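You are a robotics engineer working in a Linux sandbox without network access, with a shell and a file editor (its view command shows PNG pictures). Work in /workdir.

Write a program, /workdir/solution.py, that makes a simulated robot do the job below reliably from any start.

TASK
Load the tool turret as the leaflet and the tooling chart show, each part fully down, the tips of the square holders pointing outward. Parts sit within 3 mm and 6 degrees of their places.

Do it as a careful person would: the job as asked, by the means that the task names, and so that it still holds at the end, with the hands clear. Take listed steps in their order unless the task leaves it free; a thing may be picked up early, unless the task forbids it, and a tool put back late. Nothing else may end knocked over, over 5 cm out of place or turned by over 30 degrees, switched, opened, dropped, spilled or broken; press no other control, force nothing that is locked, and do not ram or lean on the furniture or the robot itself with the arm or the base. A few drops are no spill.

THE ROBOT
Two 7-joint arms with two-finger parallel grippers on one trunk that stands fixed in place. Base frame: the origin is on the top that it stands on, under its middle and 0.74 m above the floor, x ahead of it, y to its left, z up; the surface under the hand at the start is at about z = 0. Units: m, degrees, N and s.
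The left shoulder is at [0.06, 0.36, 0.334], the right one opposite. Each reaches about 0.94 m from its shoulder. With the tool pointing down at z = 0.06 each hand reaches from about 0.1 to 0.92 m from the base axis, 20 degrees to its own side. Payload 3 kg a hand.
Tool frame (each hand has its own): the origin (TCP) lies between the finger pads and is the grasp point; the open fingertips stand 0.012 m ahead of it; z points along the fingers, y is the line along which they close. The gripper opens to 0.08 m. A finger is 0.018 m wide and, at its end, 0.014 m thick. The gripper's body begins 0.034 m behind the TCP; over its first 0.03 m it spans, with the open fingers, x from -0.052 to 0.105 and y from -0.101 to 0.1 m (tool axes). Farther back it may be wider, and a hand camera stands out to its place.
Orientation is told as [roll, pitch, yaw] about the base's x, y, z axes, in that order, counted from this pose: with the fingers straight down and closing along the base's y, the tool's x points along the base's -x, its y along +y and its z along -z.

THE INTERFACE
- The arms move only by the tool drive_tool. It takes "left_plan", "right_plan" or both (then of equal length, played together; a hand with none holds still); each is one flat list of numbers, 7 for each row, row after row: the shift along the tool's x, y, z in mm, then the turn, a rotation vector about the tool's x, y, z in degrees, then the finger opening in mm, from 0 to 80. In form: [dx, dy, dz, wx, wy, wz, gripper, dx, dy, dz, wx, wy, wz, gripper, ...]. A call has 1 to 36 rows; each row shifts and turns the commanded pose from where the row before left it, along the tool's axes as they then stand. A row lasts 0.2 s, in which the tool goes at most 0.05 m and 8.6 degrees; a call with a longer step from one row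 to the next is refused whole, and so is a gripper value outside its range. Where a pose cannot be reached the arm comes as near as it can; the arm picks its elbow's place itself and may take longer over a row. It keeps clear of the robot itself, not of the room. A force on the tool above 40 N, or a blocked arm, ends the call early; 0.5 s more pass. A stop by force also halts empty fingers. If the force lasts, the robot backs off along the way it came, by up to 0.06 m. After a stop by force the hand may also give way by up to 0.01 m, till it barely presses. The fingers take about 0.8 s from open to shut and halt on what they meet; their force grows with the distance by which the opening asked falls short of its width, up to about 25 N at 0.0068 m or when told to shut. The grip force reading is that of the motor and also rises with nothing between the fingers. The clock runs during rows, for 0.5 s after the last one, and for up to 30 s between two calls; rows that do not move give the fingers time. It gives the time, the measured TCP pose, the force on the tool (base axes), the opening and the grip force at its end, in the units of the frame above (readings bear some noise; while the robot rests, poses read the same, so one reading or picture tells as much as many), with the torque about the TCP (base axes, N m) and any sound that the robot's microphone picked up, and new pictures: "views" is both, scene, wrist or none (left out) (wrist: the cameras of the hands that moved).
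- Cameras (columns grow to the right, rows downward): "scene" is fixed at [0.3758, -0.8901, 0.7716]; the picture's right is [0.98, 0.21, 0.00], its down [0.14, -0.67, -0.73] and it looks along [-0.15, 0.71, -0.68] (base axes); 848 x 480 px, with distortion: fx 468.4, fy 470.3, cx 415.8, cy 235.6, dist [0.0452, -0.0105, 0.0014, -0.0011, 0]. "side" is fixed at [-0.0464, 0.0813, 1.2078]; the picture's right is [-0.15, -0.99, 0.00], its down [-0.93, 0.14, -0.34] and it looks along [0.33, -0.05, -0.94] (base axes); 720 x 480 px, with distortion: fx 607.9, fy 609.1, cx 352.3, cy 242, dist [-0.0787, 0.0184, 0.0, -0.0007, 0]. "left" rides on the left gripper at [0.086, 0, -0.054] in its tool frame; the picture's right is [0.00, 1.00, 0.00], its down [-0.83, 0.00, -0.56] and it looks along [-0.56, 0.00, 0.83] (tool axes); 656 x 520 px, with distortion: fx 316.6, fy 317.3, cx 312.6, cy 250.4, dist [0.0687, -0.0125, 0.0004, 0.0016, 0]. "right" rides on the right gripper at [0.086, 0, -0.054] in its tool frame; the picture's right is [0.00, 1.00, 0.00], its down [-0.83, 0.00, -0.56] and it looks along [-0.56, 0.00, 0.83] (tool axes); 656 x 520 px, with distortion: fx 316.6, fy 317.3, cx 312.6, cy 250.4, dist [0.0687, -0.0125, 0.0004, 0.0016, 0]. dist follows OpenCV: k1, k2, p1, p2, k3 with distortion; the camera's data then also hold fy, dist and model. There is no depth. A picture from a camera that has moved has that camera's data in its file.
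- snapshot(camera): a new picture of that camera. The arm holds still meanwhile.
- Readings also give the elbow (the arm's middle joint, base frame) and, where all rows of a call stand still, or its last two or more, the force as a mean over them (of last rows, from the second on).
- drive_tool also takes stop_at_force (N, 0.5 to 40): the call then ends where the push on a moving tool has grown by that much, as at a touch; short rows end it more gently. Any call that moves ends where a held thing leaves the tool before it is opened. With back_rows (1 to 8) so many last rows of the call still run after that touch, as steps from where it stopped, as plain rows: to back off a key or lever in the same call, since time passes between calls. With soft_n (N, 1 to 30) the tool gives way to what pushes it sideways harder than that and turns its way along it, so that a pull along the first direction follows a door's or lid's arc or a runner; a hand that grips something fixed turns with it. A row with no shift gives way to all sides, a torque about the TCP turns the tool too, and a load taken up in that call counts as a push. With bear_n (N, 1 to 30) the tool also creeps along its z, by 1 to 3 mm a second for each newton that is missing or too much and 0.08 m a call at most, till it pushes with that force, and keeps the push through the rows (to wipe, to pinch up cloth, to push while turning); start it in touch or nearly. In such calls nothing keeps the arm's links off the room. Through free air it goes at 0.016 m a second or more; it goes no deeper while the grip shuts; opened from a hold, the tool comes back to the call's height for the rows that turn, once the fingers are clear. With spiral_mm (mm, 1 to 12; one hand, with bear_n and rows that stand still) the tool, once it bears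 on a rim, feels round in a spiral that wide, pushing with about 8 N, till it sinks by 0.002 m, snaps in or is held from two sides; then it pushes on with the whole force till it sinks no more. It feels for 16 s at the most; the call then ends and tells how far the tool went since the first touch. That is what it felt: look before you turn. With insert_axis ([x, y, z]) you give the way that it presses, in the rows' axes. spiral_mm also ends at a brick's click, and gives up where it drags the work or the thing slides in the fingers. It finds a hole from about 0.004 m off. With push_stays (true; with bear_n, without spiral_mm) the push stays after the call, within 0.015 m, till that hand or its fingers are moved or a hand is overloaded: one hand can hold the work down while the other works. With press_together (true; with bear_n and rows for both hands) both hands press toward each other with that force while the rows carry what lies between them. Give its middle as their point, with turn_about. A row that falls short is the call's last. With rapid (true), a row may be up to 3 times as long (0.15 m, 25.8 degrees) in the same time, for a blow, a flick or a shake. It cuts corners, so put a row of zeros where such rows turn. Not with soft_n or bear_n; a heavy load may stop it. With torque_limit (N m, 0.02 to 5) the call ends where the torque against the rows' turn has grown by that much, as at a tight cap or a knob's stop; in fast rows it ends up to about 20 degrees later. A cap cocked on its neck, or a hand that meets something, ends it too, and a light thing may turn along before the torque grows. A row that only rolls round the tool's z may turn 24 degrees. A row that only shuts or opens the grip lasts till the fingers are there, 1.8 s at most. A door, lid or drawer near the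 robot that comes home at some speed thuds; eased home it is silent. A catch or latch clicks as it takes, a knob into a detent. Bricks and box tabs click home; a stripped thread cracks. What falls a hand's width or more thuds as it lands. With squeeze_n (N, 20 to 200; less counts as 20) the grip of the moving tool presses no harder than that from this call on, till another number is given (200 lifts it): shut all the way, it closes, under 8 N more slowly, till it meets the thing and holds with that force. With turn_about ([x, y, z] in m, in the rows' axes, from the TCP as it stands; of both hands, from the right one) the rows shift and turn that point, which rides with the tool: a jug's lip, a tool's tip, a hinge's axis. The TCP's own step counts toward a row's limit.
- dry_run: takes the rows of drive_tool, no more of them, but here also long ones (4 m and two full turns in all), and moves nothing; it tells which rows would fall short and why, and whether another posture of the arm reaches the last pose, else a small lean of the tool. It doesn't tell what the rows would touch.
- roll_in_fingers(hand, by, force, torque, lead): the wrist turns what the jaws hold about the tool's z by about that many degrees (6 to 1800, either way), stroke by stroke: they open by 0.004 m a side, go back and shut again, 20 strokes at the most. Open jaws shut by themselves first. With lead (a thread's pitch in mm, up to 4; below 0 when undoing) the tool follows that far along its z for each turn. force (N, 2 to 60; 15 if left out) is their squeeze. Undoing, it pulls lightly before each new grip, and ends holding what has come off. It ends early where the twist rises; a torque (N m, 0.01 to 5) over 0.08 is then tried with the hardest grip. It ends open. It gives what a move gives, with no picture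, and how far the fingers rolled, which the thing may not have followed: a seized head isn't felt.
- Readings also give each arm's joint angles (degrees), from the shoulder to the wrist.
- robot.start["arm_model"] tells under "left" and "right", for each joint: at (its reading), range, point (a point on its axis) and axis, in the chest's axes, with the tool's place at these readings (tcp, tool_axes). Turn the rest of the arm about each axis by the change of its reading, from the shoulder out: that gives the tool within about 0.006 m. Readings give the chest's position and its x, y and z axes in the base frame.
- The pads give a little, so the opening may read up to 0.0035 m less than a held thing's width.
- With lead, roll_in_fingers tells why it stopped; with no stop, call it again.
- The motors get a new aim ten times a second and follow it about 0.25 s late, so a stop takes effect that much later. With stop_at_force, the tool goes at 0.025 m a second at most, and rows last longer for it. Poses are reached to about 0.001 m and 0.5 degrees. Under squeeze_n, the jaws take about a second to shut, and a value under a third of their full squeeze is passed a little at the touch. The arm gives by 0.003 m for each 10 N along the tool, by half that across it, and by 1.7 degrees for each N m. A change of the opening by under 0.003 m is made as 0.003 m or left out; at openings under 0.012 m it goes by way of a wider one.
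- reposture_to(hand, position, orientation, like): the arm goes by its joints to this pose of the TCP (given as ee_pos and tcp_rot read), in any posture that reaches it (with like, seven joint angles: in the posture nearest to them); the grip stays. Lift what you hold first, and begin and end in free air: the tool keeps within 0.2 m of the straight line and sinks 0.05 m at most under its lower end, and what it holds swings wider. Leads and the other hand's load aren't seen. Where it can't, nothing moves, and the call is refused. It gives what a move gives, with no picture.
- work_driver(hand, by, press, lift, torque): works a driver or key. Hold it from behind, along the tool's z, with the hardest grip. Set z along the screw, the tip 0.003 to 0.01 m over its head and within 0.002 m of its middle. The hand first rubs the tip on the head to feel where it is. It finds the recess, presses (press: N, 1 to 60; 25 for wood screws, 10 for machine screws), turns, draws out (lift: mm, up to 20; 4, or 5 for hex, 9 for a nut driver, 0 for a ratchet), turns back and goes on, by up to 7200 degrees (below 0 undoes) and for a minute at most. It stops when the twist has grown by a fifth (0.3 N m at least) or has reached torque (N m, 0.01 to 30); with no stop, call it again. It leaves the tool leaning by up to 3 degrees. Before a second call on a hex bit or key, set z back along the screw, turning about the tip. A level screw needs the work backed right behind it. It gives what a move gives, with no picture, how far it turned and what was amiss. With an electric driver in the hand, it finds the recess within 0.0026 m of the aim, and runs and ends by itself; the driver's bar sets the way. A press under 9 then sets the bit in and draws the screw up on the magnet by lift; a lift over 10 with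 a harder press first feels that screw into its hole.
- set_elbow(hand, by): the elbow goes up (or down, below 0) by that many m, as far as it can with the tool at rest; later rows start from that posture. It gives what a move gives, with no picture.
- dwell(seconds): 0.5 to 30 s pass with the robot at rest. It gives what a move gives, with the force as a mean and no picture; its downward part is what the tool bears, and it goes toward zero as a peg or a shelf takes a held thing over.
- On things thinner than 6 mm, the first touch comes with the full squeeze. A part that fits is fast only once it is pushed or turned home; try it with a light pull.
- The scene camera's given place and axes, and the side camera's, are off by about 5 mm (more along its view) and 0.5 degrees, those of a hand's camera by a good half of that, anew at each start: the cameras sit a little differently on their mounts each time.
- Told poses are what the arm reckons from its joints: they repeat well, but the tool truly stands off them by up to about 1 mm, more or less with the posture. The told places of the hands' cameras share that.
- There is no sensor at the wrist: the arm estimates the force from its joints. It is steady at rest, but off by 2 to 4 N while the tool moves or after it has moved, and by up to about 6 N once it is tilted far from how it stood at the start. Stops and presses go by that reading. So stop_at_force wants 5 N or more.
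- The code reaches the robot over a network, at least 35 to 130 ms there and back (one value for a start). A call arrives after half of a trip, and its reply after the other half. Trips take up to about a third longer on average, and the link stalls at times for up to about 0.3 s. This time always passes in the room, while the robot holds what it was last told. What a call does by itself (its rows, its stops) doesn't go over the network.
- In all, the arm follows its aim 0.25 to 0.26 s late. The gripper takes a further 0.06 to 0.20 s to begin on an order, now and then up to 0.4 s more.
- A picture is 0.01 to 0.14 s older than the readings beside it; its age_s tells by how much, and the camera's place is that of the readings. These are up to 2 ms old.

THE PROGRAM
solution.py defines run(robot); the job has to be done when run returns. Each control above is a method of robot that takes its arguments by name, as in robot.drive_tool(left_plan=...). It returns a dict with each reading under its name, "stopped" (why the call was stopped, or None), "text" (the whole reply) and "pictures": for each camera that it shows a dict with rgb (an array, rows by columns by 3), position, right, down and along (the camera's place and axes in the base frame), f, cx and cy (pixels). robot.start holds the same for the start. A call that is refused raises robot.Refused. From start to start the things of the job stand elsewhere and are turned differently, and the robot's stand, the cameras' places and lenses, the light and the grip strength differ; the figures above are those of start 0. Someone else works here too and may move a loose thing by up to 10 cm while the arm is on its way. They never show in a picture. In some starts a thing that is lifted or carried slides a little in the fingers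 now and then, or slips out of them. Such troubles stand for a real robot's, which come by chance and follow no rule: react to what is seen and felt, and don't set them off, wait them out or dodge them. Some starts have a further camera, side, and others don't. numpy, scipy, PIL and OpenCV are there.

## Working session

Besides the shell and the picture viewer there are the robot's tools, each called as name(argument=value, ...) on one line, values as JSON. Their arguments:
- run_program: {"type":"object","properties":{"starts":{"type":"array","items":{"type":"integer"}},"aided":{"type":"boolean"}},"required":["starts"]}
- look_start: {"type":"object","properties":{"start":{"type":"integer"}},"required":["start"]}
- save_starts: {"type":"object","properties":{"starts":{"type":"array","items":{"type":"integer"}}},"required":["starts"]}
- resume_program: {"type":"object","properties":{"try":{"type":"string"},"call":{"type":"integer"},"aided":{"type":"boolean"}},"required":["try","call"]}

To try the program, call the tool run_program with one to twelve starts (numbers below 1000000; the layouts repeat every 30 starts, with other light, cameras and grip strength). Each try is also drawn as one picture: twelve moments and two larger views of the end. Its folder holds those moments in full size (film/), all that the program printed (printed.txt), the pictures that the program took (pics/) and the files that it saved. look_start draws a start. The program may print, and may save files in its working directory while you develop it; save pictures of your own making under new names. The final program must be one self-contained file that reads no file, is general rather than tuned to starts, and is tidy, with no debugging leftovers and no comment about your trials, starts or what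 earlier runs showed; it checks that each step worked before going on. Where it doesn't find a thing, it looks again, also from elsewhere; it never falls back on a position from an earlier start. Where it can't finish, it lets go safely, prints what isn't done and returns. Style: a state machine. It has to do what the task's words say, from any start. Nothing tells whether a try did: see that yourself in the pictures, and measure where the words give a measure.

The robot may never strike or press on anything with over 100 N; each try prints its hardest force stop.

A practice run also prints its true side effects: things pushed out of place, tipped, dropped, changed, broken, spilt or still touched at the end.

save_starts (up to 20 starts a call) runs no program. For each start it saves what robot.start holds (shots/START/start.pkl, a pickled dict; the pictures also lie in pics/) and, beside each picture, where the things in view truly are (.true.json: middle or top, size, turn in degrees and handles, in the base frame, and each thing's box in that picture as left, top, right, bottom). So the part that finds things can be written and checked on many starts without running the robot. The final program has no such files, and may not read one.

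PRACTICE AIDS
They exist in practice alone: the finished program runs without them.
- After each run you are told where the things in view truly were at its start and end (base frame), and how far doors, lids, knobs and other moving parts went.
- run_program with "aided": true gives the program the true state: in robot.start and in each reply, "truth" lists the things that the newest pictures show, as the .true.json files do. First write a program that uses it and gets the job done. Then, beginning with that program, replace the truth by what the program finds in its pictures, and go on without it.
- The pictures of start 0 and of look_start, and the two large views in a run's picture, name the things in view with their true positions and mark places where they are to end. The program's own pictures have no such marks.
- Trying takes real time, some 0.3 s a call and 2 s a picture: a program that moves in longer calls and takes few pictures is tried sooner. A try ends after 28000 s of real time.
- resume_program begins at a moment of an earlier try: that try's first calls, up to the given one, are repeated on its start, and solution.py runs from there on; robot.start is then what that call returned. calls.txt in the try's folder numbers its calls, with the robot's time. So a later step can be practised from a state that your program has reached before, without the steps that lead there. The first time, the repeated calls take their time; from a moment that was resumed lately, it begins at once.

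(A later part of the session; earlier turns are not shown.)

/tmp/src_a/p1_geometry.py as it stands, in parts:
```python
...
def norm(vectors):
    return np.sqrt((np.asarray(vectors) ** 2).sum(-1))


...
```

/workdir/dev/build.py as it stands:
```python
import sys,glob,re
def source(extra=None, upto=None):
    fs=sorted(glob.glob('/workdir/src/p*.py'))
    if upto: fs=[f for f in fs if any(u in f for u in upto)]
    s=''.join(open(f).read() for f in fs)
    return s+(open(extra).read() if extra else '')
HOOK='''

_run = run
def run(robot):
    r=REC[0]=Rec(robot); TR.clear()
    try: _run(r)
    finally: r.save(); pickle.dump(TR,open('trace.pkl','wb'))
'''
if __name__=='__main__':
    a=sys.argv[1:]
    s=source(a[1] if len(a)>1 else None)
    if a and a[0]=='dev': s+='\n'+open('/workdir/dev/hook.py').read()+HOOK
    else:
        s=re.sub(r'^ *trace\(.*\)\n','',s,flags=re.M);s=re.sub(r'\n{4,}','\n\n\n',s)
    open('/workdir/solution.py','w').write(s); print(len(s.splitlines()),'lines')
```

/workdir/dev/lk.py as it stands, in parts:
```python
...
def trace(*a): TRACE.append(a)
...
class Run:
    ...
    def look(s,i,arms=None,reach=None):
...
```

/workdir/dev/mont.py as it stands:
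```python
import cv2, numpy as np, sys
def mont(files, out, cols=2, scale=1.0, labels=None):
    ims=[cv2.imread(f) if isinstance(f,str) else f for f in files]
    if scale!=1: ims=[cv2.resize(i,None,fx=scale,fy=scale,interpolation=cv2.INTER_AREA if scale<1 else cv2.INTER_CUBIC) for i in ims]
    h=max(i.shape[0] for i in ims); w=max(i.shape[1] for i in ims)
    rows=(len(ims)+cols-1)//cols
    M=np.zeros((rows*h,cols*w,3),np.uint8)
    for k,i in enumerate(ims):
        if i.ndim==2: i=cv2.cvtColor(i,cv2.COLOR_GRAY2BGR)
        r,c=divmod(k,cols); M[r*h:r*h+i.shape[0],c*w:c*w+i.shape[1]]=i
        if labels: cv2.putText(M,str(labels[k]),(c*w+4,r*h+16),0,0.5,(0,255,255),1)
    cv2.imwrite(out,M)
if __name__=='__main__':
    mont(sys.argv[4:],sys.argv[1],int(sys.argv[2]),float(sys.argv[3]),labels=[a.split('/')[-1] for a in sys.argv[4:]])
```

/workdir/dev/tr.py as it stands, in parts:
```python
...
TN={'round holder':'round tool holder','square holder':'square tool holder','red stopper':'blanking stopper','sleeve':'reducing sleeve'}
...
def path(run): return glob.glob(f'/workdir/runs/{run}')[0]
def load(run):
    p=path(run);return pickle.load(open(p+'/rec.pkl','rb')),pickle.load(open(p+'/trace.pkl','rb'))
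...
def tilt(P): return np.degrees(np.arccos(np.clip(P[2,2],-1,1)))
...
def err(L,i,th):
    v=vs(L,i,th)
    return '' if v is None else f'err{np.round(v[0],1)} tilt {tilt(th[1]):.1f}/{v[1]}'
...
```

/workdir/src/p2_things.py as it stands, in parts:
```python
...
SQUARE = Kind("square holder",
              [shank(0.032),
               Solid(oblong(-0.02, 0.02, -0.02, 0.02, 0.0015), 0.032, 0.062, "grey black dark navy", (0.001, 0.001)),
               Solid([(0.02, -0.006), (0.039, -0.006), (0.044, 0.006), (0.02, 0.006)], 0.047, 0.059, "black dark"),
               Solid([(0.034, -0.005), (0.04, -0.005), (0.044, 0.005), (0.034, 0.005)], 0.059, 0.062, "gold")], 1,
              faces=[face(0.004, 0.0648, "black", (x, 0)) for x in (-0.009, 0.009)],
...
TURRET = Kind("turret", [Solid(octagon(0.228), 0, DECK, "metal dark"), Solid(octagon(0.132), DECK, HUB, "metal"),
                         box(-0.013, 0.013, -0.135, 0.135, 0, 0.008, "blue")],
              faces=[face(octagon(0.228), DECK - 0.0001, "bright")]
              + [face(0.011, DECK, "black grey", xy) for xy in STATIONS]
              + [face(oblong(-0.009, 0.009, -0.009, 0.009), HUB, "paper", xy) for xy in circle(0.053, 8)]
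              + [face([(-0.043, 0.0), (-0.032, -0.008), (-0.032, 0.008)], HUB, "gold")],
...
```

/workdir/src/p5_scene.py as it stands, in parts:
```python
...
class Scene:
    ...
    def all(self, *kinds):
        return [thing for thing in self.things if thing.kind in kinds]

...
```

```bash
cd /workdir/dev; export OMP_NUM_THREADS=1 OPENBLAS_NUM_THREADS=1; python tr.py 031_start227 150 340 -r -s | cut -c1-200 | head -90; ls ../runs/031_start227; cat ../runs/031_start227/printed.txt; sed -n 165,182p ../runs/031_start227/calls.txt | cut -c1-200
```

```text
150 register [-0.4  0.1  0.7] 0.64
150 measure [0.89 0.93 0.75] d [-0.3 -0.8  0.2] rot 0.0 err[ 0.  -0.2  0.1] tilt 0.1/0
153 register [-0.5  0.3  0.5] 0.59
153 measure [0.89 0.94 0.78] d [0.2 0.  0.1] rot 0.0 err[ 0.  -0.9 -0. ] tilt 0.3/1
154 --LOWER cpu 144 real 724
155 lower short 0.1 [0. 0. 0.] 
155 --RELEASE cpu 144 real 724
158 register [-0.3 -0.2  0.9] 0.73
158 --CHOOSE cpu 144 real 729
158 == PLAN square holder [149. 532.  33.] tilt 0 left lean 45 cost 6.4 job 1 q [-31  -9 -16 163 -19  69  -8]
158 --APPROACH cpu 152 real 729
161 --GRIP cpu 152 real 745
165 grip 0.04 0.0399
165 --LIFT cpu 152 real 751
167 measure [0.82 0.86 0.69] d [-0.4  0.1 -0. ] rot 0.0 err[ 0.6 -0.1  0.5] tilt 0.4/0
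167 --CARRY cpu 153 real 754
169 --ALIGN cpu 153 real 758
170 register [ 0.1  0.3 -0.3] 0.92
170 measure [0.06 0.83 0.37] d [-1.  -0.1 -0.1] rot 0.0 err[-1.3 -0.1  5.5] tilt 0.2/2
170 measure [0.12 0.88 0.67] d [ 2.  -0.1 -6.7] rot 5.3 err[ 1.6 -0.1 -1.1] tilt 5.5/2
170 --CARRY cpu 154 real 759
171 --ALIGN cpu 154 real 761
172 register [ 0.2  0.  -0.2] 0.92
172 measure [0.24 0.9  0.69] d [ 0.6 -0.6  0. ] rot 0.0 err[ 1.6 -0.8 -0.5] tilt 0.2/4
175 register [ 0.1  0.2 -0.6] 0.92
175 measure [0.16 0.9  0.69] d [-0.2  0.1 -0. ] rot 0.0 err[ 1.3 -0.4 -0.7] tilt 0.1/4
176 --LOWER cpu 154 real 767
177 lower short 0.6 [0. 0. 0.] 
177 --RELEASE cpu 154 real 768
180 register [0.3 0.3 0.1] 0.89
180 --CHOOSE cpu 154 real 774
180 == PLAN round holder [415. 355.  34.] tilt 0 left lean 15 cost 1.8 job None q [ -1  -2   1 154   3  43   6]
180 --APPROACH cpu 164 real 774
183 --GRIP cpu 165 real 793
188 grip 0.039 0.0389
188 --LIFT cpu 165 real 800
190 measure [0.33 0.97 0.59] d [-0.2 -0.1 -0.1] rot 0.0 err[ 0.1 -0.5 -0.3] tilt 0.1/0
190 measure [0.33 0.97 0.59] d [-0.2 -0.1 -0.1] rot 0.0 err[ 0.1 -0.5 -0.3] tilt 0.1/0
190 --CARRY cpu 166 real 803
200 --ALIGN cpu 166 real 820
201 measure [0.82 0.95 0.58] d [-0.8 -0.2  0.2] rot 0.0 err[-1.1 -0.  -0.5] tilt 0.1/0
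201 measure [0.82 0.95 0.58] d [-0.8 -0.2  0.2] rot 0.0 err[-1.1 -0.  -0.5] tilt 0.1/0
202 --LOWER cpu 167 real 827
203 lower short -0.3 [0. 0. 0.] 
203 --RELEASE cpu 167 real 828
206 --CHOOSE cpu 167 real 837
206 == PLAN None
206 --REVIEW cpu 177 real 837
246 --CHOOSE cpu 184 real 906
246 == PLAN None
246 --REVIEW cpu 195 real 906
299 --CHOOSE cpu 229 real 1059
299 == PLAN None
299 --REVIEW cpu 240 real 1059
333 --CHOOSE cpu 248 real 1153
333 == PLAN None
333 --LET_GO cpu 257 real 1153
calls 335 cpu 257 real 1170
calls.txt
film
film.png
pics
printed.txt
rec.pkl
solution.py
trace.pkl
carry: the right arm was stopped (stopped (right hand): the held thing left the tool; the commanded pose is now the measured one)
Not done: square holder in station 6, round holder in station 2, round holder in station 4, round holder in station 5, round holder in station 7, sleeve in station 2, sleeve in station 5, stock stop in station 7, boring bar in station 4, reamer in station 5, twist drill in station 2
165 323.9 s drive_tool
166 325.7 s drive_tool
167 325.8 s snapshot
168 328.1 s reposture_to
169 329.0 s reposture_to
170 329.1 s snapshot
171 331.0 s reposture_to
172 331.1 s snapshot
173 332.1 s drive_tool
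174 334.1 s drive_tool
175 334.2 s snapshot
176 335.1 s drive_tool
177 339.5 s drive_tool
178 340.7 s drive_tool
179 342.5 s drive_tool
180 342.6 s snapshot
181 353.7 s drive_tool
182 355.3 s reposture_to
```

```bash
cd /workdir/dev; export OMP_NUM_THREADS=1 OPENBLAS_NUM_THREADS=1; python tr.py 031_start227 0 135 -q | cut -c1-200 | head -30; python - <<'E'
from lk import *
r=Run('031_start227')
for i in (206,246,299,333):
    k=max(k for k in r.snaps if k<=i)
    v,sc,arm=r.look(k)
    print(i,[(t.kind.name,np.round(t.middle*1000),round(TRM.tilt(t.pose))) for t in sc.all(SQUARE,*BOARDS,TURRET)])
seen={}
for i,l in enumerate(r.L):
    if l[0]=='snapshot':
        for t in l[2].get('truth') or []:
            if 'square' in t['name'] and t['centre'][0]>0.58: seen[i]=t
for i,t in seen.items(): print(i,{k:t[k] for k in t if k in('centre','tilt','box','yaw')})
for i,l in enumerate(r.L[:100]):
    if 60<i<80 and l[0]!='snapshot' and not isinstance(l[2],str): print(i,l[0],l[2]['right_ee_pos'],l[2]['right_width'],l[2]['clock'],(l[2]['stopped'] or '')[:50])
E
```

```text
56 == PLAN square holder [348.  40.  33.] tilt 0 right lean 0 cost 1.6 job 1 q [ 42  10  11 141  -4  29 -32]
69 STOP stopped (right hand): the held thing left the tool; the commanded pose is now the measured
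69 !! TROUBLE the right arm was stopped (stopped (right hand): the held thing left the tool; the commanded pose is now the measured one)
70 --REVIEW cpu 96 real 531
114 == PLAN red stopper [ 447. -112.   22.] tilt 0 right lean 0 cost 1.2 job 3 q [ 28   9   4 145  -2  26 -30]
133 == PLAN red stopper [439. 533.  22.] tilt 0 left lean 15 cost 4.9 job 8 q [-34   6   6 148  22  36  44]
calls 335 cpu 257 real 1170
206 [('turret', array([341., 199.,  33.]), 0), ('tooling chart', array([ 653., -212.,  133.]), 0), ('leaflet', array([561., 278., 133.]), 0), ('square holder', array([604.,  22.,  20.]), 90), ('square holder', array([255., 199.,  56.]), 0)]
246 [('turret', array([341., 199.,  33.]), 0), ('tooling chart', array([ 653., -212.,  133.]), 0), ('leaflet', array([561., 278., 133.]), 0), ('square holder', array([604.,  22.,  20.]), 90), ('square holder', array([255., 199.,  56.]), 0)]
299 [('turret', array([341., 199.,  33.]), 0), ('tooling chart', array([ 653., -212.,  133.]), 0), ('leaflet', array([561., 278., 133.]), 0), ('square holder', array([255., 199.,  56.]), 0)]
333 [('turret', array([341., 199.,  33.]), 0), ('tooling chart', array([ 653., -212.,  133.]), 0), ('leaflet', array([561., 278., 133.]), 0), ('square holder', array([255., 199.,  56.]), 0), ('square holder', array([602.,  21.,  20.]), 90)]
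75 {'centre': [0.614, 0.027, 0.02], 'yaw': 25.0, 'tilt': 90}
78 {'centre': [0.614, 0.027, 0.02], 'yaw': 25.0, 'tilt': 90}
80 {'centre': [0.614, 0.027, 0.02], 'yaw': 25.0, 'tilt': 90}
82 {'centre': [0.614, 0.027, 0.02], 'yaw': 25.0, 'tilt': 90}
84 {'centre': [0.614, 0.027, 0.02], 'yaw': 25.0, 'tilt': 90}
86 {'centre': [0.614, 0.027, 0.02], 'yaw': 25.0, 'tilt': 90}
88 {'centre': [0.614, 0.027, 0.02], 'yaw': 25.0, 'tilt': 90}
90 {'centre': [0.614, 0.027, 0.02], 'yaw': 25.0, 'tilt': 90}
92 {'centre': [0.614, 0.027, 0.02], 'yaw': 25.0, 'tilt': 90}
94 {'centre': [0.614, 0.027, 0.02], 'yaw': 25.0, 'tilt': 90}
96 {'centre': [0.614, 0.027, 0.02], 'yaw': 25.0, 'tilt': 90}
100 {'centre': [0.614, 0.027, 0.02], 'yaw': 25.0, 'tilt': 90}
102 {'centre': [0.614, 0.027, 0.02], 'yaw': 25.0, 'tilt': 90}
104 {'centre': [0.614, 0.027, 0.02], 'yaw': 25.0, 'tilt': 90}
106 {'centre': [0.614, 0.027, 0.02], 'yaw': 25.0, 'tilt': 90}
108 {'centre': [0.614, 0.027, 0.02], 'yaw': 25.0, 'tilt': 90}
110 {'centre': [0.614, 0.027, 0.02], 'yaw': 25.0, 'tilt': 90}
112 {'centre': [0.614, 0.027, 0.02], 'yaw': 25.0, 'tilt': 90}
114 {'centre': [0.614, 0.027, 0.02], 'yaw': 25.0, 'tilt': 90}
117 {'centre': [0.614, 0.027, 0.02], 'yaw': 25.0, 'tilt': 90}
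120 {'centre': [0.614, 0.027, 0.02], 'yaw': 25.0, 'tilt': 90}
123 {'centre': [0.614, 0.027, 0.02], 'yaw': 25.0, 'tilt': 90}
125 {'centre': [0.614, 0.027, 0.02], 'yaw': 25.0, 'tilt': 90}
128 {'centre': [0.614, 0.027, 0.02], 'yaw': 25.0, 'tilt': 90}
133 {'centre': [0.614, 0.027, 0.02], 'yaw': 25.0, 'tilt': 90}
138 {'centre': [0.614, 0.027, 0.02], 'yaw': 25.0, 'tilt': 90}
141 {'centre': [0.614, 0.027, 0.02], 'yaw': 25.0, 'tilt': 90}
144 {'centre': [0.614, 0.027, 0.02], 'yaw': 25.0, 'tilt': 90}
150 {'centre': [0.614, 0.027, 0.02], 'yaw': 25.0, 'tilt': 90}
153 {'centre': [0.614, 0.027, 0.02], 'yaw': 25.0, 'tilt': 90}
158 {'centre': [0.614, 0.027, 0.02], 'yaw': 25.0, 'tilt': 90}
161 {'centre': [0.614, 0.027, 0.02], 'yaw': 25.0, 'tilt': 90}
164 {'centre': [0.614, 0.027, 0.02], 'yaw': 25.0, 'tilt': 90}
167 {'centre': [0.614, 0.027, 0.02], 'yaw': 25.0, 'tilt': 90}
170 {'centre': [0.614, 0.027, 0.02], 'yaw': 25.0, 'tilt': 90}
172 {'centre': [0.614, 0.027, 0.02], 'yaw': 25.0, 'tilt': 90}
175 {'centre': [0.614, 0.027, 0.02], 'yaw': 25.0, 'tilt': 90}
180 {'centre': [0.614, 0.027, 0.02], 'yaw': 25.0, 'tilt': 90}
183 {'centre': [0.614, 0.027, 0.02], 'yaw': 25.0, 'tilt': 90}
186 {'centre': [0.614, 0.027, 0.02], 'yaw': 25.0, 'tilt': 90}
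190 {'centre': [0.614, 0.027, 0.02], 'yaw': 25.0, 'tilt': 90}
201 {'centre': [0.614, 0.027, 0.02], 'yaw': 25.0, 'tilt': 90}
206 {'centre': [0.614, 0.027, 0.02], 'yaw': 25.0, 'tilt': 90}
209 {'centre': [0.614, 0.027, 0.02], 'yaw': 25.0, 'tilt': 90}
211 {'centre': [0.614, 0.027, 0.02], 'yaw': 25.0, 'tilt': 90}
213 {'centre': [0.614, 0.027, 0.02], 'yaw': 25.0, 'tilt': 90}
216 {'centre': [0.614, 0.027, 0.02], 'yaw': 25.0, 'tilt': 90}
221 {'centre': [0.614, 0.027, 0.02], 'yaw': 25.0, 'tilt': 90}
223 {'centre': [0.614, 0.027, 0.02], 'yaw': 25.0, 'tilt': 90}
225 {'centre': [0.614, 0.027, 0.02], 'yaw': 25.0, 'tilt': 90}
227 {'centre': [0.614, 0.027, 0.02], 'yaw': 25.0, 'tilt': 90}
231 {'centre': [0.614, 0.027, 0.02], 'yaw': 25.0, 'tilt': 90}
233 {'centre': [0.614, 0.027, 0.02], 'yaw': 25.0, 'tilt': 90}
235 {'centre': [0.614, 0.027, 0.02], 'yaw': 25.0, 'tilt': 90}
237 {'centre': [0.614, 0.027, 0.02], 'yaw': 25.0, 'tilt': 90}
239 {'centre': [0.614, 0.027, 0.02], 'yaw': 25.0, 'tilt': 90}
242 {'centre': [0.614, 0.027, 0.02], 'yaw': 25.0, 'tilt': 90}
244 {'centre': [0.614, 0.027, 0.02], 'yaw': 25.0, 'tilt': 90}
246 {'centre': [0.614, 0.027, 0.02], 'yaw': 25.0, 'tilt': 90}
250 {'centre': [0.614, 0.027, 0.02], 'yaw': 25.0, 'tilt': 90}
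252 {'centre': [0.614, 0.027, 0.02], 'yaw': 25.0, 'tilt': 90}
254 {'centre': [0.614, 0.027, 0.02], 'yaw': 25.0, 'tilt': 90}
259 {'centre': [0.614, 0.027, 0.02], 'yaw': 25.0, 'tilt': 90}
264 {'centre': [0.614, 0.027, 0.02], 'yaw': 25.0, 'tilt': 90}
266 {'centre': [0.614, 0.027, 0.02], 'yaw': 25.0, 'tilt': 90}
268 {'centre': [0.614, 0.027, 0.02], 'yaw': 25.0, 'tilt': 90}
270 {'centre': [0.614, 0.027, 0.02], 'yaw': 25.0, 'tilt': 90}
274 {'centre': [0.614, 0.027, 0.02], 'yaw': 25.0, 'tilt': 90}
276 {'centre': [0.614, 0.027, 0.02], 'yaw': 25.0, 'tilt': 90}
278 {'centre': [0.614, 0.027, 0.02], 'yaw': 25.0, 'tilt': 90}
283 {'centre': [0.614, 0.027, 0.02], 'yaw': 25.0, 'tilt': 90}
286 {'centre': [0.614, 0.027, 0.02], 'yaw': 25.0, 'tilt': 90}
288 {'centre': [0.614, 0.027, 0.02], 'yaw': 25.0, 'tilt': 90}
290 {'centre': [0.614, 0.027, 0.02], 'yaw': 25.0, 'tilt': 90}
292 {'centre': [0.614, 0.027, 0.02], 'yaw': 25.0, 'tilt': 90}
297 {'centre': [0.614, 0.027, 0.02], 'yaw': 25.0, 'tilt': 90}
299 {'centre': [0.614, 0.027, 0.02], 'yaw': 25.0, 'tilt': 90}
301 {'centre': [0.614, 0.027, 0.02], 'yaw': 25.0, 'tilt': 90}
303 {'centre': [0.614, 0.027, 0.02], 'yaw': 25.0, 'tilt': 90}
305 {'centre': [0.614, 0.027, 0.02], 'yaw': 25.0, 'tilt': 90}
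307 {'centre': [0.614, 0.027, 0.02], 'yaw': 25.0, 'tilt': 90}
309 {'centre': [0.614, 0.027, 0.02], 'yaw': 25.0, 'tilt': 90}
311 {'centre': [0.614, 0.027, 0.02], 'yaw': 25.0, 'tilt': 90}
313 {'centre': [0.614, 0.027, 0.02], 'yaw': 25.0, 'tilt': 90}
315 {'centre': [0.614, 0.027, 0.02], 'yaw': 25.0, 'tilt': 90}
319 {'centre': [0.614, 0.027, 0.02], 'yaw': 25.0, 'tilt': 90}
321 {'centre': [0.614, 0.027, 0.02], 'yaw': 25.0, 'tilt': 90}
323 {'centre': [0.614, 0.027, 0.02], 'yaw': 25.0, 'tilt': 90}
325 {'centre': [0.614, 0.027, 0.02], 'yaw': 25.0, 'tilt': 90}
327 {'centre': [0.614, 0.027, 0.02], 'yaw': 25.0, 'tilt': 90}
329 {'centre': [0.614, 0.027, 0.02], 'yaw': 25.0, 'tilt': 90}
331 {'centre': [0.614, 0.027, 0.02], 'yaw': 25.0, 'tilt': 90}
333 {'centre': [0.614, 0.027, 0.02], 'yaw': 25.0, 'tilt': 90}
61 reposture_to [0.3473, 0.0278, 0.1268] 0.0559 131.3 
63 drive_tool [0.3484, 0.0284, 0.1276] 0.0559 132.4 
64 drive_tool [0.3478, 0.029, 0.052] 0.0559 136.2 
66 drive_tool [0.3475, 0.0287, 0.0519] 0.0399 138.2 
67 drive_tool [0.3478, 0.0285, 0.1268] 0.0399 140.0 
69 reposture_to [0.323, 0.0939, 0.1357] 0.0 143.1 stopped (right hand): the held thing left the tool
70 drive_tool [0.3233, 0.0923, 0.2197] 0.0 144.9 
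71 reposture_to [0.5307, -0.3861, 0.3297] 0.0 147.2 
72 reposture_to [0.2262, -0.7173, 0.4224] 0.0 149.5 
73 reposture_to [0.2264, -0.717, 0.4222] 0.0 151.6 
74 reposture_to [0.2264, -0.717, 0.4222] 0.0 153.7 
76 reposture_to [0.2265, -0.7169, 0.4222] 0.0 156.0 
77 reposture_to [0.2265, -0.7169, 0.4222] 0.0 158.1 
79 reposture_to [0.2266, -0.7169, 0.4222] 0.0 160.2 
```

View /workdir/runs/031_start227/film.png

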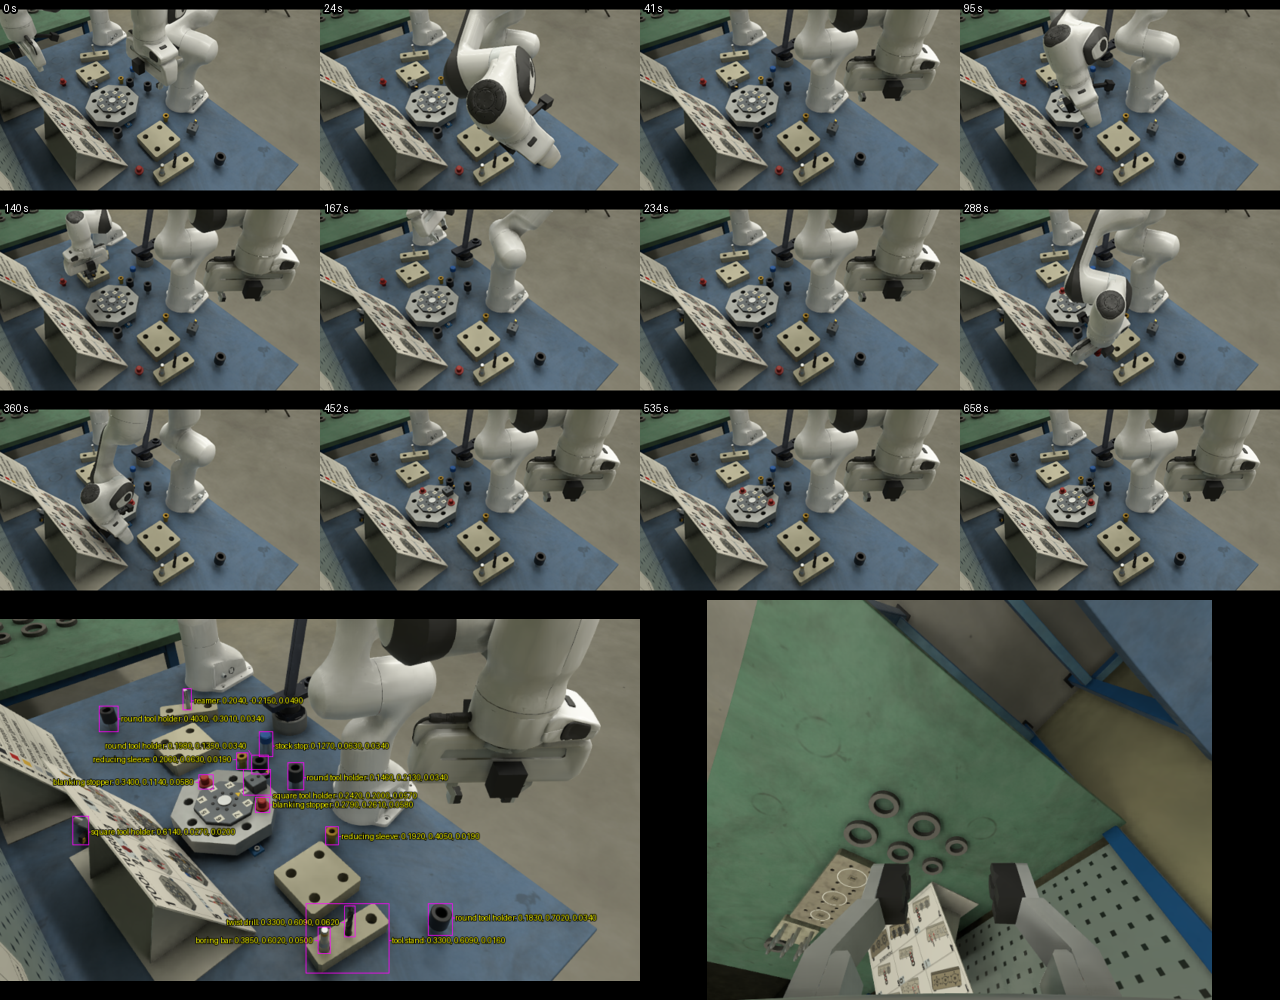

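```bash
cd /workdir/dev; export OMP_NUM_THREADS=1 OPENBLAS_NUM_THREADS=1; cat dr.py | head -40; cat > dr2.py <<'E'
import sys,glob,os,pickle,numpy as np
import tr as TRM
np.set_printoptions(precision=3,suppress=True,linewidth=200)
for p in sorted(glob.glob('/workdir/runs/*')):
    if not os.path.exists(p+'/trace.pkl'): continue
    try: L,T=TRM.load(os.path.basename(p))
    except Exception: continue
    plans=[(t[0],t[3]) for t in T if t[2]=='plan' and t[3]]
    for i,l in enumerate(L):
        r=l[2]
        if isinstance(r,dict) and r.get('stopped') and 'left the tool' in r['stopped']:
            pl=[x for k,x in plans if k<i][-1]; arm=pl['arm'];name=TRM.TN.get(pl['part'][0],pl['part'][0])
            j=i-1
            while not isinstance(L[j][2],dict) or L[j][0]=='snapshot': j-=1
            a,b=np.array(L[j][2][arm+'_ee_pos']),np.array(r[arm+'_ee_pos'])
            known=[]
            for k in range(i):
                if isinstance(L[k][2],dict):
                    for t in L[k][2].get('truth') or []:
                        if t['name']==name: known.append(t['centre'])
            end=None
            for k in range(i+1,min(i+80,len(L))):
                if isinstance(L[k][2],dict) and L[k][0]=='snapshot':
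                    for t in L[k][2].get('truth') or []:
                        if t['name']==name and end is None and np.linalg.norm(np.array(known)-t['centre'],axis=1).min()>0.004: end=t
            print(os.path.basename(p),i,l[0][:5],name[:12],'from',a,'at',b,'dt %.1f'%(r['clock']-L[j][2]['clock']),'end',end and (np.array(end['centre']),end['tilt']),end and 'dist %.2f'%np.linalg.norm((end['centre']-b)[:2]))
E
python dr2.py
```

```text
import sys,glob,pickle,numpy as np
for p in sorted(glob.glob('/workdir/runs/*/rec.pkl')):
    run=p.split('/')[-2]
    if len(sys.argv)>1 and not any(run.startswith(a) for a in sys.argv[1:]): continue
    if run<'011': continue
    L=pickle.load(open(p,'rb'));grip=None;n=0;ev=[]
    for i,(name,kw,r,*_) in enumerate(L):
        if isinstance(r,str) or name=='snapshot': continue
        for h in('left','right'):
            if kw.get(h+'_plan') and len(kw[h+'_plan'])==7 and kw[h+'_plan'][6]==0: grip=(r['clock'],r[h+'_ee_pos'],h);n+=1
        if r.get('stopped') and 'left the tool' in r['stopped']:
            ev.append(f"  call {i} {name} grip#{n} {r['clock']-grip[0]:.1f}s after grip at {grip[1]} now {r[grip[2]+'_ee_pos']}")
    print(run,len(L),'grips',n,*ev,sep='\n' if ev else ' ') if not ev else print(run,len(L),'grips',n,'\n'+'\n'.join(ev))
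013_start5 327 repos stock stop from [ 0.081 -0.135  0.135] at [ 0.081 -0.135  0.196] dt 1.7 end (array([ 0.104, -0.165,  0.014]), 83) dist 0.04
013_start9 159 drive square tool  from [ 0.422 -0.52   0.052] at [ 0.422 -0.52   0.099] dt 1.2 end (array([ 0.41 , -0.527,  0.033]), 0) dist 0.01
013_start9 308 drive reducing sle from [0.199 0.386 0.043] at [0.199 0.386 0.095] dt 1.4 end (array([0.194, 0.387, 0.094]), 1) dist 0.00
016_start8 198 repos round tool h from [ 0.174 -0.181  0.132] at [ 0.198 -0.175  0.139] dt 1.4 end (array([ 0.138, -0.251,  0.02 ]), 90) dist 0.10
022_start143 144 repos blanking sto from [ 0.154 -0.469  0.177] at [ 0.191 -0.478  0.174] dt 1.7 end (array([ 0.07 , -0.486,  0.016]), 70) dist 0.12
022_start143 372 drive blanking sto from [ 0.398 -0.32   0.094] at [ 0.398 -0.32   0.08 ] dt 1.0 end (array([ 0.393, -0.44 ,  0.016]), 70) dist 0.12
022_start143 453 repos round tool h from [0.276 0.529 0.131] at [0.46  0.464 0.258] dt 2.0 end (array([0.459, 0.398, 0.02 ]), 90) dist 0.07
022_start143 469 repos round tool h from [0.478 0.387 0.105] at [0.493 0.422 0.196] dt 2.5 end (array([0.447, 0.373, 0.034]), 180) dist 0.07
023_start142 331 drive boring bar from [0.394 0.327 0.076] at [0.394 0.326 0.13 ] dt 1.5 end (array([0.394, 0.326, 0.125]), 0) dist 0.00
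023_start143 170 repos blanking sto from [0.521 0.467 0.17 ] at [0.537 0.458 0.137] dt 1.5 end (array([0.439, 0.538, 0.016]), 70) dist 0.13
023_start148 185 drive round tool h from [0.179 0.209 0.058] at [0.179 0.209 0.127] dt 1.6 end (array([0.176, 0.206, 0.034]), 0) dist 0.00
023_start148 349 drive boring bar from [0.486 0.605 0.076] at [0.487 0.606 0.142] dt 1.3 end (array([0.486, 0.605, 0.125]), 0) dist 0.00
024_start127 151 repos blanking sto from [ 0.444 -0.272  0.102] at [ 0.435 -0.19   0.125] dt 2.1 end (array([ 0.485, -0.21 ,  0.017]), 112) dist 0.05
024_start127 213 repos blanking sto from [0.464 0.289 0.09 ] at [0.41  0.261 0.099] dt 1.9 end (array([0.391, 0.318, 0.016]), 70) dist 0.06
024_start127 371 drive reducing sle from [0.52  0.48  0.044] at [0.519 0.48  0.116] dt 1.7 end (array([0.55 , 0.473, 0.013]), 81) dist 0.03
025_start129 140 repos square tool  from [0.419 0.246 0.127] at [0.423 0.159 0.141] dt 4.0 end (array([0.442, 0.188, 0.02 ]), 90) dist 0.03
025_start141 315 drive round tool h from [ 0.416 -0.062  0.057] at [ 0.417 -0.063  0.119] dt 1.4 end (array([ 0.168, -0.197,  0.02 ]), 90) dist 0.28
025_start141 334 drive round tool h from [0.444 0.488 0.063] at [0.445 0.488 0.105] dt 1.2 end (array([ 0.168, -0.197,  0.02 ]), 90) dist 0.74
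025_start141 353 drive round tool h from [ 0.126 -0.142  0.064] at [ 0.126 -0.141  0.139] dt 1.8 end (array([ 0.168, -0.197,  0.02 ]), 90) dist 0.07
025_start141 427 repos round tool h from [0.441 0.485 0.132] at [0.441 0.485 0.193] dt 1.8 end (array([0.571, 0.515, 0.02 ]), 90) dist 0.13
025_start149 423 repos square tool  from [ 0.201 -0.67   0.117] at [ 0.178 -0.665  0.117] dt 2.1 end (array([ 0.203, -0.575,  0.033]), 169) dist 0.09
029_start219 126 drive square tool  from [ 0.145 -0.125  0.059] at [ 0.145 -0.124  0.134] dt 1.5 end (array([ 0.162, -0.201,  0.038]), 144) dist 0.08
029_start219 665 repos round tool h from [ 0.395 -0.161  0.132] at [ 0.4   -0.126  0.144] dt 2.6 end (array([ 0.412, -0.25 ,  0.034]), 180) dist 0.12
029_start219 687 repos round tool h from [0.104 0.188 0.162] at [0.189 0.153 0.16 ] dt 1.6 end (array([ 0.117, -0.007,  0.02 ]), 90) dist 0.18
031_start222 248 repos round tool h from [ 0.493 -0.646  0.336] at [ 0.419 -0.716  0.209] dt 1.5 end (array([ 0.431, -0.74 ,  0.02 ]), 90) dist 0.03
031_start222 325 repos round tool h from [ 0.33  -0.745  0.131] at [ 0.436 -0.606  0.137] dt 2.6 end (array([ 0.052, -0.736, -0.72 ]), 90) dist 0.41
031_start225 330 repos stock stop from [ 0.468 -0.218  0.173] at [ 0.452 -0.105  0.192] dt 1.3 end (array([ 0.47 , -0.114,  0.014]), 83) dist 0.02
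031_start227 69 repos square tool  from [0.348 0.029 0.127] at [0.323 0.094 0.136] dt 3.1 end (array([0.614, 0.027, 0.02 ]), 90) dist 0.30
```

```bash
cd /workdir/dev; export OMP_NUM_THREADS=1 OPENBLAS_NUM_THREADS=1; cat > sh.py <<'E'
import sys,glob,os,pickle,numpy as np,re
import tr as TRM
np.set_printoptions(precision=1,suppress=True,linewidth=200)
for p in sorted(sum((glob.glob('/workdir/runs/'+a+'*') for a in sys.argv[1:]),[])):
    L,T=TRM.load(os.path.basename(p));m=pl=None;n=0
    for i,cpu,tag,*x in T:
        if tag=='measure': m=(i,x)
        if tag=='plan' and x[0]: pl=x[0]
        if tag=='lower' and x[1]>0.003:
            arm=pl['arm'];seq=[]
            for k in range(m[0]+1,i+3):
                r=L[k][2]
                if L[k][0]=='drive_tool' and isinstance(r,dict): seq.append(f"{k}:z{r[arm+'_ee_pos'][2]*1000:.0f} F{np.array(r[arm+'_force'])}{'S' if r['stopped'] else ''}")
            print(os.path.basename(p),i,m[1][0][0][:8],'short %.0f'%(x[1]*1000),TRM.err(L,m[0],m[1][0]),' '.join(seq))
E
python sh.py 031 024 025 | cut -c1-260
```

```text
024_start131 223 round ho short 12 err[-2.1  0.7 -0.1] tilt 0.1/0 220:z129 F[-0.6 -1.5 -4.2] 221:z101 F[-1.7 -2.  -2.3]S 222:z99 F[-0.7 -1.4 -4.4]S 223:z99 F[-2.2 -2.5 -1.4]S 224:z87 F[ 0.2 -0.2 -1.1]S 225:z87 F[-2.2 -0.7  4.4]
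024_start132 288 sleeve short 24 err[-1.2 -2.8 -1.2] tilt 0.3/1 286:z147 F[-0.2 -1.3 -1.4] 287:z135 F[ 0.3 -1.3  0. ]S 288:z135 F[-0.4 -1.2  1.3]S 289:z121 F[ 0.5 -1.3  1.6]S 290:z120 F[ 1.4  0.5 -1.4]S
024_start134 109 square h short 7 err[ 0.7  1.5 -1.2] tilt 0.1/0 106:z119 F[ 1.4 -0.5 -5.3] 107:z104 F[ 0.5  0.6 -5.5]S 108:z84 F[-0.2  1.1 -2.5]S 109:z84 F[-0.1 -0.1 -3.6]S 110:z76 F[ 1.6 -0.3 -2.9]S 111:z76 F[ 0.4  0.4 -0.3]
024_start140 253 round ho short 15 err[ 1.9 -2.6 -1. ] tilt 0.4/0 250:z124 F[-0.4 -1.4 -3.6] 251:z109 F[ 0.2  0.3 -2.6]S 252:z97 F[ 2.1 -4.6 -5.5]S 253:z96 F[ 2.  -4.4 -4. ]S 254:z81 F[-0.1  0.7 -2.8]S 255:z81 F[-0.6  1.5 -1.1]
024_start140 436 reamer short 39 err[ 3.5  1.5 -0.5] tilt 0.2/0 434:z183 F[ 1.7 -2.5 -1.4] 435:z173 F[ 1.7 -0.6  0.2]S 436:z173 F[ 2.8 -2.   0.3]S 437:z132 F[ 3.2 -2.1  0.5]S 438:z132 F[ 2.4 -2.7  3.3]
025_start126 281 red stop short 16 err[ 1.9 -1.4 -0.5] tilt 0.3/1 279:z108 F[2.5 0.  0.7] 280:z95 F[1.9 0.8 1.1]S 281:z94 F[1.5 2.8 0. ]S 282:z78 F[-1.8  1.7  0.9]S 283:z78 F[-1.3  1.6  4.4]
025_start126 602 round ho short 5 err[ 1.1 -2.2 -0.6] tilt 0.1/0 599:z127 F[ 0.4  1.7 -2.6] 600:z114 F[ 1.5  3.5 -4.4]S 601:z91 F[-1.4  0.4 -2.1]S 602:z90 F[-0.9 -0.7  0.4]S 603:z85 F[ 0.9  0.8 -2.5]S 604:z85 F[ 0.7 -0.1  3.8]
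025_start126 695 sleeve short 25 err[-2.4 -1.2  0.2] tilt 0.4/0 693:z144 F[-0.8  1.5  0.7] 694:z135 F[ 1.2 -0.8 -0.4]S 695:z134 F[-0.6  1.4  1.4]S 696:z108 F[3.1 3.  4. ]S 697:z108 F[2.3 2.9 7.6]
025_start129 421 round ho short 31 err[ 2.5 -6.3 -0.9] tilt 0.3/14 419:z125 F[-1.8  1.6 -3.5] 420:z114 F[-1.6  1.4 -3.8]S 421:z114 F[-2.2  1.5 -3.5]S 422:z114 F[-3.7 -0.1  4.6] 423:z114 F[-1.9  2.6 -3.9]S
025_start129 424 round ho short 31 err[ 2.5 -6.3 -0.9] tilt 0.3/14 419:z125 F[-1.8  1.6 -3.5] 420:z114 F[-1.6  1.4 -3.8]S 421:z114 F[-2.2  1.5 -3.5]S 422:z114 F[-3.7 -0.1  4.6] 423:z114 F[-1.9  2.6 -3.9]S 424:z114 F[-1.4  2.4 -4.1]S 425:z198 F[-1.2  2.5 -3.6]
025_start129 434 round ho short 31 err[ 1.7 -6.3 -1.7] tilt 0.4/15 432:z126 F[-1.2  3.6 -5.8] 433:z114 F[-2.1  3.3 -5.2]S 434:z114 F[-1.6  3.1 -5.3]S 435:z113 F[-2.4  2.6  4.2] 436:z113 F[-1.7  2.6 -2.2]S
025_start129 437 round ho short 30 err[ 1.7 -6.3 -1.7] tilt 0.4/15 432:z126 F[-1.2  3.6 -5.8] 433:z114 F[-2.1  3.3 -5.2]S 434:z114 F[-1.6  3.1 -5.3]S 435:z113 F[-2.4  2.6  4.2] 436:z113 F[-1.7  2.6 -2.2]S 437:z113 F[-1.2  2.9 -3.4]S 438:z199 F[-1.3  2.5 -4.6]
025_start129 683 stock st short 26 err[ 2.1  2.9 -1.5] tilt 0.2/4 681:z158 F[ 3.9 -2.1 -4.5] 682:z149 F[ 2.8 -1.9 -2.9]S 683:z149 F[ 3.8 -2.2 -0.5]S 684:z121 F[ 2.2 -1.9 -0.5]S 685:z121 F[ 2.1 -1.9 -0.2]
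025_start138 327 round ho short 29 err[-1.2  1.  -0.4] tilt 0.1/0 325:z124 F[-1.  -2.2 -3.9] 326:z111 F[-0.8  0.2 -3.6]S 327:z110 F[-1.7 -0.1 -3. ]S 328:z81 F[-0.4 -0.3 -2.9]S 329:z81 F[-1.  -1.   2.5]
025_start138 767 twist dr short 37 err[-2.9  1.4 -2.7] tilt 0.4/1 765:z211 F[0.2 0.5 0.7] 766:z198 F[0.4 0.2 1.9]S 767:z197 F[0.4 1.5 1.4]S 768:z157 F[-0.9  0.7  2.2]S 769:z158 F[-0.9  0.2  0.8]
025_start141 254 red stop short 20 err[ 0.3 -1.2  2.4] tilt 0.4/0 252:z106 F[ 0.2  1.9 -0.6] 253:z96 F[-0.3  0.6  0.3]S 254:z96 F[-0.7  0.6  0.1]S 255:z79 F[-0.9 -0.6  1.5]S 256:z79 F[-1.1 -0.5  1.3]S
025_start149 203 red stop short 17 err[ 0.4 -0.5 -0.1] tilt 0.4/0 201:z106 F[1.  1.3 0.5] 202:z94 F[ 2.   1.1 -0.3]S 203:z93 F[ 0.2  1.1 -1.7]S 204:z76 F[-0.5 -0.2  1.9]S 205:z76 F[-0.8  1.4  5.6]
025_start149 334 square h short 7 err[-14.5  -2.   13.6] tilt 89.7/55 332:z125 F[ 2.6  0.9 -6.2] 333:z56 F[ 0.2  0.8 -2.3]S 334:z56 F[ 0.2 -0.4 -1.4]S 335:z56 F[-0.5 -0.4  0.4] 336:z131 F[ 1.   1.1 -1.3]
031_start222 79 square h short 28 err[-0.1 -0.8 -1.1] tilt 0.2/1 77:z118 F[ 1.1 -1.2 -4.9] 78:z105 F[ 0.8  0.9 -3.5]S 79:z104 F[ 0.3  0.  -3.5]S 80:z76 F[ 0.7 -1.2 -2.6]S 81:z76 F[ 0.7 -0.2  1. ]
031_start222 226 round ho short 37 err[-2.2  7.4 -2.6] tilt 0.2/16 224:z124 F[ 2.4  0.  -3.9] 225:z119 F[ 0.4  0.8 -5. ]S 226:z119 F[ 2.6  0.6 -3.4]S 227:z112 F[ 1.1  0.9 -4.5]S 228:z112 F[ 1.9  0.4 -4.7]S
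031_start222 229 round ho short 30 err[-2.2  7.4 -2.6] tilt 0.2/16 224:z124 F[ 2.4  0.  -3.9] 225:z119 F[ 0.4  0.8 -5. ]S 226:z119 F[ 2.6  0.6 -3.4]S 227:z112 F[ 1.1  0.9 -4.5]S 228:z112 F[ 1.9  0.4 -4.7]S 229:z112 F[-0.1  0.8 -4.8]S 230:z197 F[-0.4  0.4 -4.8]
031_start222 239 round ho short 37 err[-1.7  7.  -3.4] tilt 0.2/16 237:z124 F[ 1.7  0.  -4.3] 238:z119 F[ 0.8  0.6 -5.3]S 239:z119 F[ 2.9  0.9 -2.4]S 240:z112 F[ 0.   0.  -5.1]S 241:z112 F[ 1.5 -0.5 -3.1]S
031_start222 242 round ho short 29 err[-1.7  7.  -3.4] tilt 0.2/16 237:z124 F[ 1.7  0.  -4.3] 238:z119 F[ 0.8  0.6 -5.3]S 239:z119 F[ 2.9  0.9 -2.4]S 240:z112 F[ 0.   0.  -5.1]S 241:z112 F[ 1.5 -0.5 -3.1]S 242:z112 F[ 1.6 -0.3 -3.2]S 243:z197 F[ 2.5  0.3 -5.5]
031_start223 245 round ho short 4 err[-1.5 -0.2 -0.2] tilt 0.3/1 242:z122 F[-0.6 -1.4 -4.3] 243:z110 F[-1.  -2.8 -5.1]S 244:z85 F[-4.  -3.3 -4.3]S 245:z84 F[-6.3 -3.1 -2.4]S 246:z80 F[-0.9 -1.4 -3.7]S 247:z80 F[-2.6 -1.7  2.2]
031_start223 315 sleeve short 22 err[ 3.2  3.8 -3. ] tilt 0.0/19 313:z146 F[-1.  -1.3 -2.9] 314:z132 F[-2.2  0.2 -1. ]S 315:z131 F[-1.8 -0.7 -1. ]S 316:z129 F[0.1 1.  2.7] 317:z128 F[-1.7 -0.5 -5.3]S
031_start223 318 sleeve short 17 err[ 3.2  3.8 -3. ] tilt 0.0/19 313:z146 F[-1.  -1.3 -2.9] 314:z132 F[-2.2  0.2 -1. ]S 315:z131 F[-1.8 -0.7 -1. ]S 316:z129 F[0.1 1.  2.7] 317:z128 F[-1.7 -0.5 -5.3]S 318:z127 F[-2.6 -1.2 -3.3]S 319:z183 F[ 0.5 -0.5 -4.8]
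031_start223 447 twist dr short 39 err[-1.9 -1.7 -0.8] tilt 0.4/1 445:z208 F[-1.1 -1.2 -3.5] 446:z197 F[-1.2 -1.3 -0.7]S 447:z197 F[-0.9 -1.6 -0.9]S 448:z157 F[-0.7 -0.8 -1.1]S 449:z157 F[-1.4 -1.   2. ]
031_start224 208 round ho short 32 err[-3.3  0.9  1. ] tilt 0.0/8 206:z132 F[-2.5  1.2 -5.4] 207:z122 F[-0.7 -0.6 -4.7]S 208:z122 F[-1.7 -1.1 -3.5]S 209:z109 F[-0.7 -1.5 -4.5]S 210:z108 F[ 0.1 -2.7 -6.2]S
031_start224 211 round ho short 19 err[-3.3  0.9  1. ] tilt 0.0/8 206:z132 F[-2.5  1.2 -5.4] 207:z122 F[-0.7 -0.6 -4.7]S 208:z122 F[-1.7 -1.1 -3.5]S 209:z109 F[-0.7 -1.5 -4.5]S 210:z108 F[ 0.1 -2.7 -6.2]S 211:z108 F[-0.8 -3.  -6.1]S 212:z206 F[-1.4 -1.3 -6.8]
031_start224 221 round ho short 32 err[-2.7  0.3  0.6] tilt 0.5/5 219:z131 F[-2.8  0.4 -5.4] 220:z122 F[-0.9 -1.  -4.7]S 221:z122 F[-0.9 -0.8 -4.2]S 222:z110 F[ 0.4 -1.5 -7. ]S 223:z110 F[ 1.4 -0.9 -7.7]S
031_start224 224 round ho short 20 err[-2.7  0.3  0.6] tilt 0.5/5 219:z131 F[-2.8  0.4 -5.4] 220:z122 F[-0.9 -1.  -4.7]S 221:z122 F[-0.9 -0.8 -4.2]S 222:z110 F[ 0.4 -1.5 -7. ]S 223:z110 F[ 1.4 -0.9 -7.7]S 224:z110 F[-0.5 -0.8 -7.1]S 225:z205 F[-1.   0.1 -5.3]
031_start224 431 reamer short 40 err[3.4 1.4 0.5] tilt 0.4/0 429:z182 F[1.5 2.2 1.7] 430:z172 F[2.  0.6 2.4]S 431:z172 F[2.3 1.1 2. ]S 432:z132 F[2.5 2.3 1. ]S 433:z132 F[1.1 2.9 6.6]
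031_start225 177 round ho short 28 err[-0.3 -1.3 -0.2] tilt 0.1/0 175:z124 F[ 0.2 -0.4 -2.3] 176:z110 F[ 0.8  0.1 -2.7]S 177:z110 F[-0.6 -0.8 -3.3]S 178:z82 F[-0.6  0.8 -2.5]S 179:z81 F[-1.5 -1.3  3.5]
031_start225 232 round ho short 28 err[-0.8 -0.1 -0.1] tilt 0.1/0 230:z128 F[ 0.3 -1.  -2.1] 231:z115 F[-0.8 -2.  -1.4]S 232:z115 F[-0.5 -1.4 -2.6]S 233:z86 F[ 1.9 -1.9 -1.5]S 234:z86 F[ 1.5 -1.8  0.8]
031_start226 169 square h short 6 err[-0.1 -0.6  0.3] tilt 90.1/93 167:z96 F[-0.3 -0.4 -7. ] 168:z27 F[-1.1  0.4 -3.5]S 169:z26 F[-0.1  0.3 -6.3]S 170:z26 F[-0.1  0.4 -1.4] 171:z100 F[-1.2 -1.  -3.2]
031_start228 79 square h short 28 err[-0.5 -0.1  0. ] tilt 0.2/1 77:z123 F[-0.4 -1.9 -5.3] 78:z109 F[-2.3 -1.5 -3.8]S 79:z108 F[-1.5  0.3 -5.7]S 80:z80 F[ 1.6 -2.7  1.6] 81:z80 F[ 0.3 -1.   3. ]
031_start228 109 red stop short 19 err[ 0.5 -0.6  1.1] tilt 0.1/0 107:z107 F[ 0.9 -1.3  0.8] 108:z95 F[-0.5 -0.9  1.5]S 109:z95 F[ 0.  -0.9  2.1]S 110:z78 F[ 0.1 -1.3  1.2]S 111:z78 F[-0.9 -3.3  7.4]
031_start229 74 square h short 29 err[ 2.7  0.2 -1.4] tilt 0.2/0 72:z118 F[ 2.5  2.5 -4.4] 73:z105 F[ 2.6  0.1 -4.2]S 74:z106 F[ 2.1  1.4 -4.3]S 75:z75 F[ 1.7 -0.2 -2.9]S 76:z75 F[ 1.4  0.3 -3.1]
031_start229 149 red stop short 17 err[ 0.3 -0.1  0.1] tilt 0.2/0 147:z107 F[-0.7 -1.8 -0.8] 148:z93 F[-0.3 -1.4 -0.5]S 149:z93 F[-1.8 -0.6 -1.1]S 150:z77 F[-1.1  0.5 -0.2]S 151:z77 F[-1.8 -1.4  3.9]
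031_start229 384 twist dr short 36 err[-2.8  3.9 -3.9] tilt 0.1/0 382:z211 F[1.  0.3 0.9] 383:z197 F[ 1.8 -0.3  1.4]S 384:z196 F[ 1.9 -0.6  0.2]S 385:z156 F[1.4 2.4 7. ] 386:z156 F[ 1.7 -0.4 -0.4]
```

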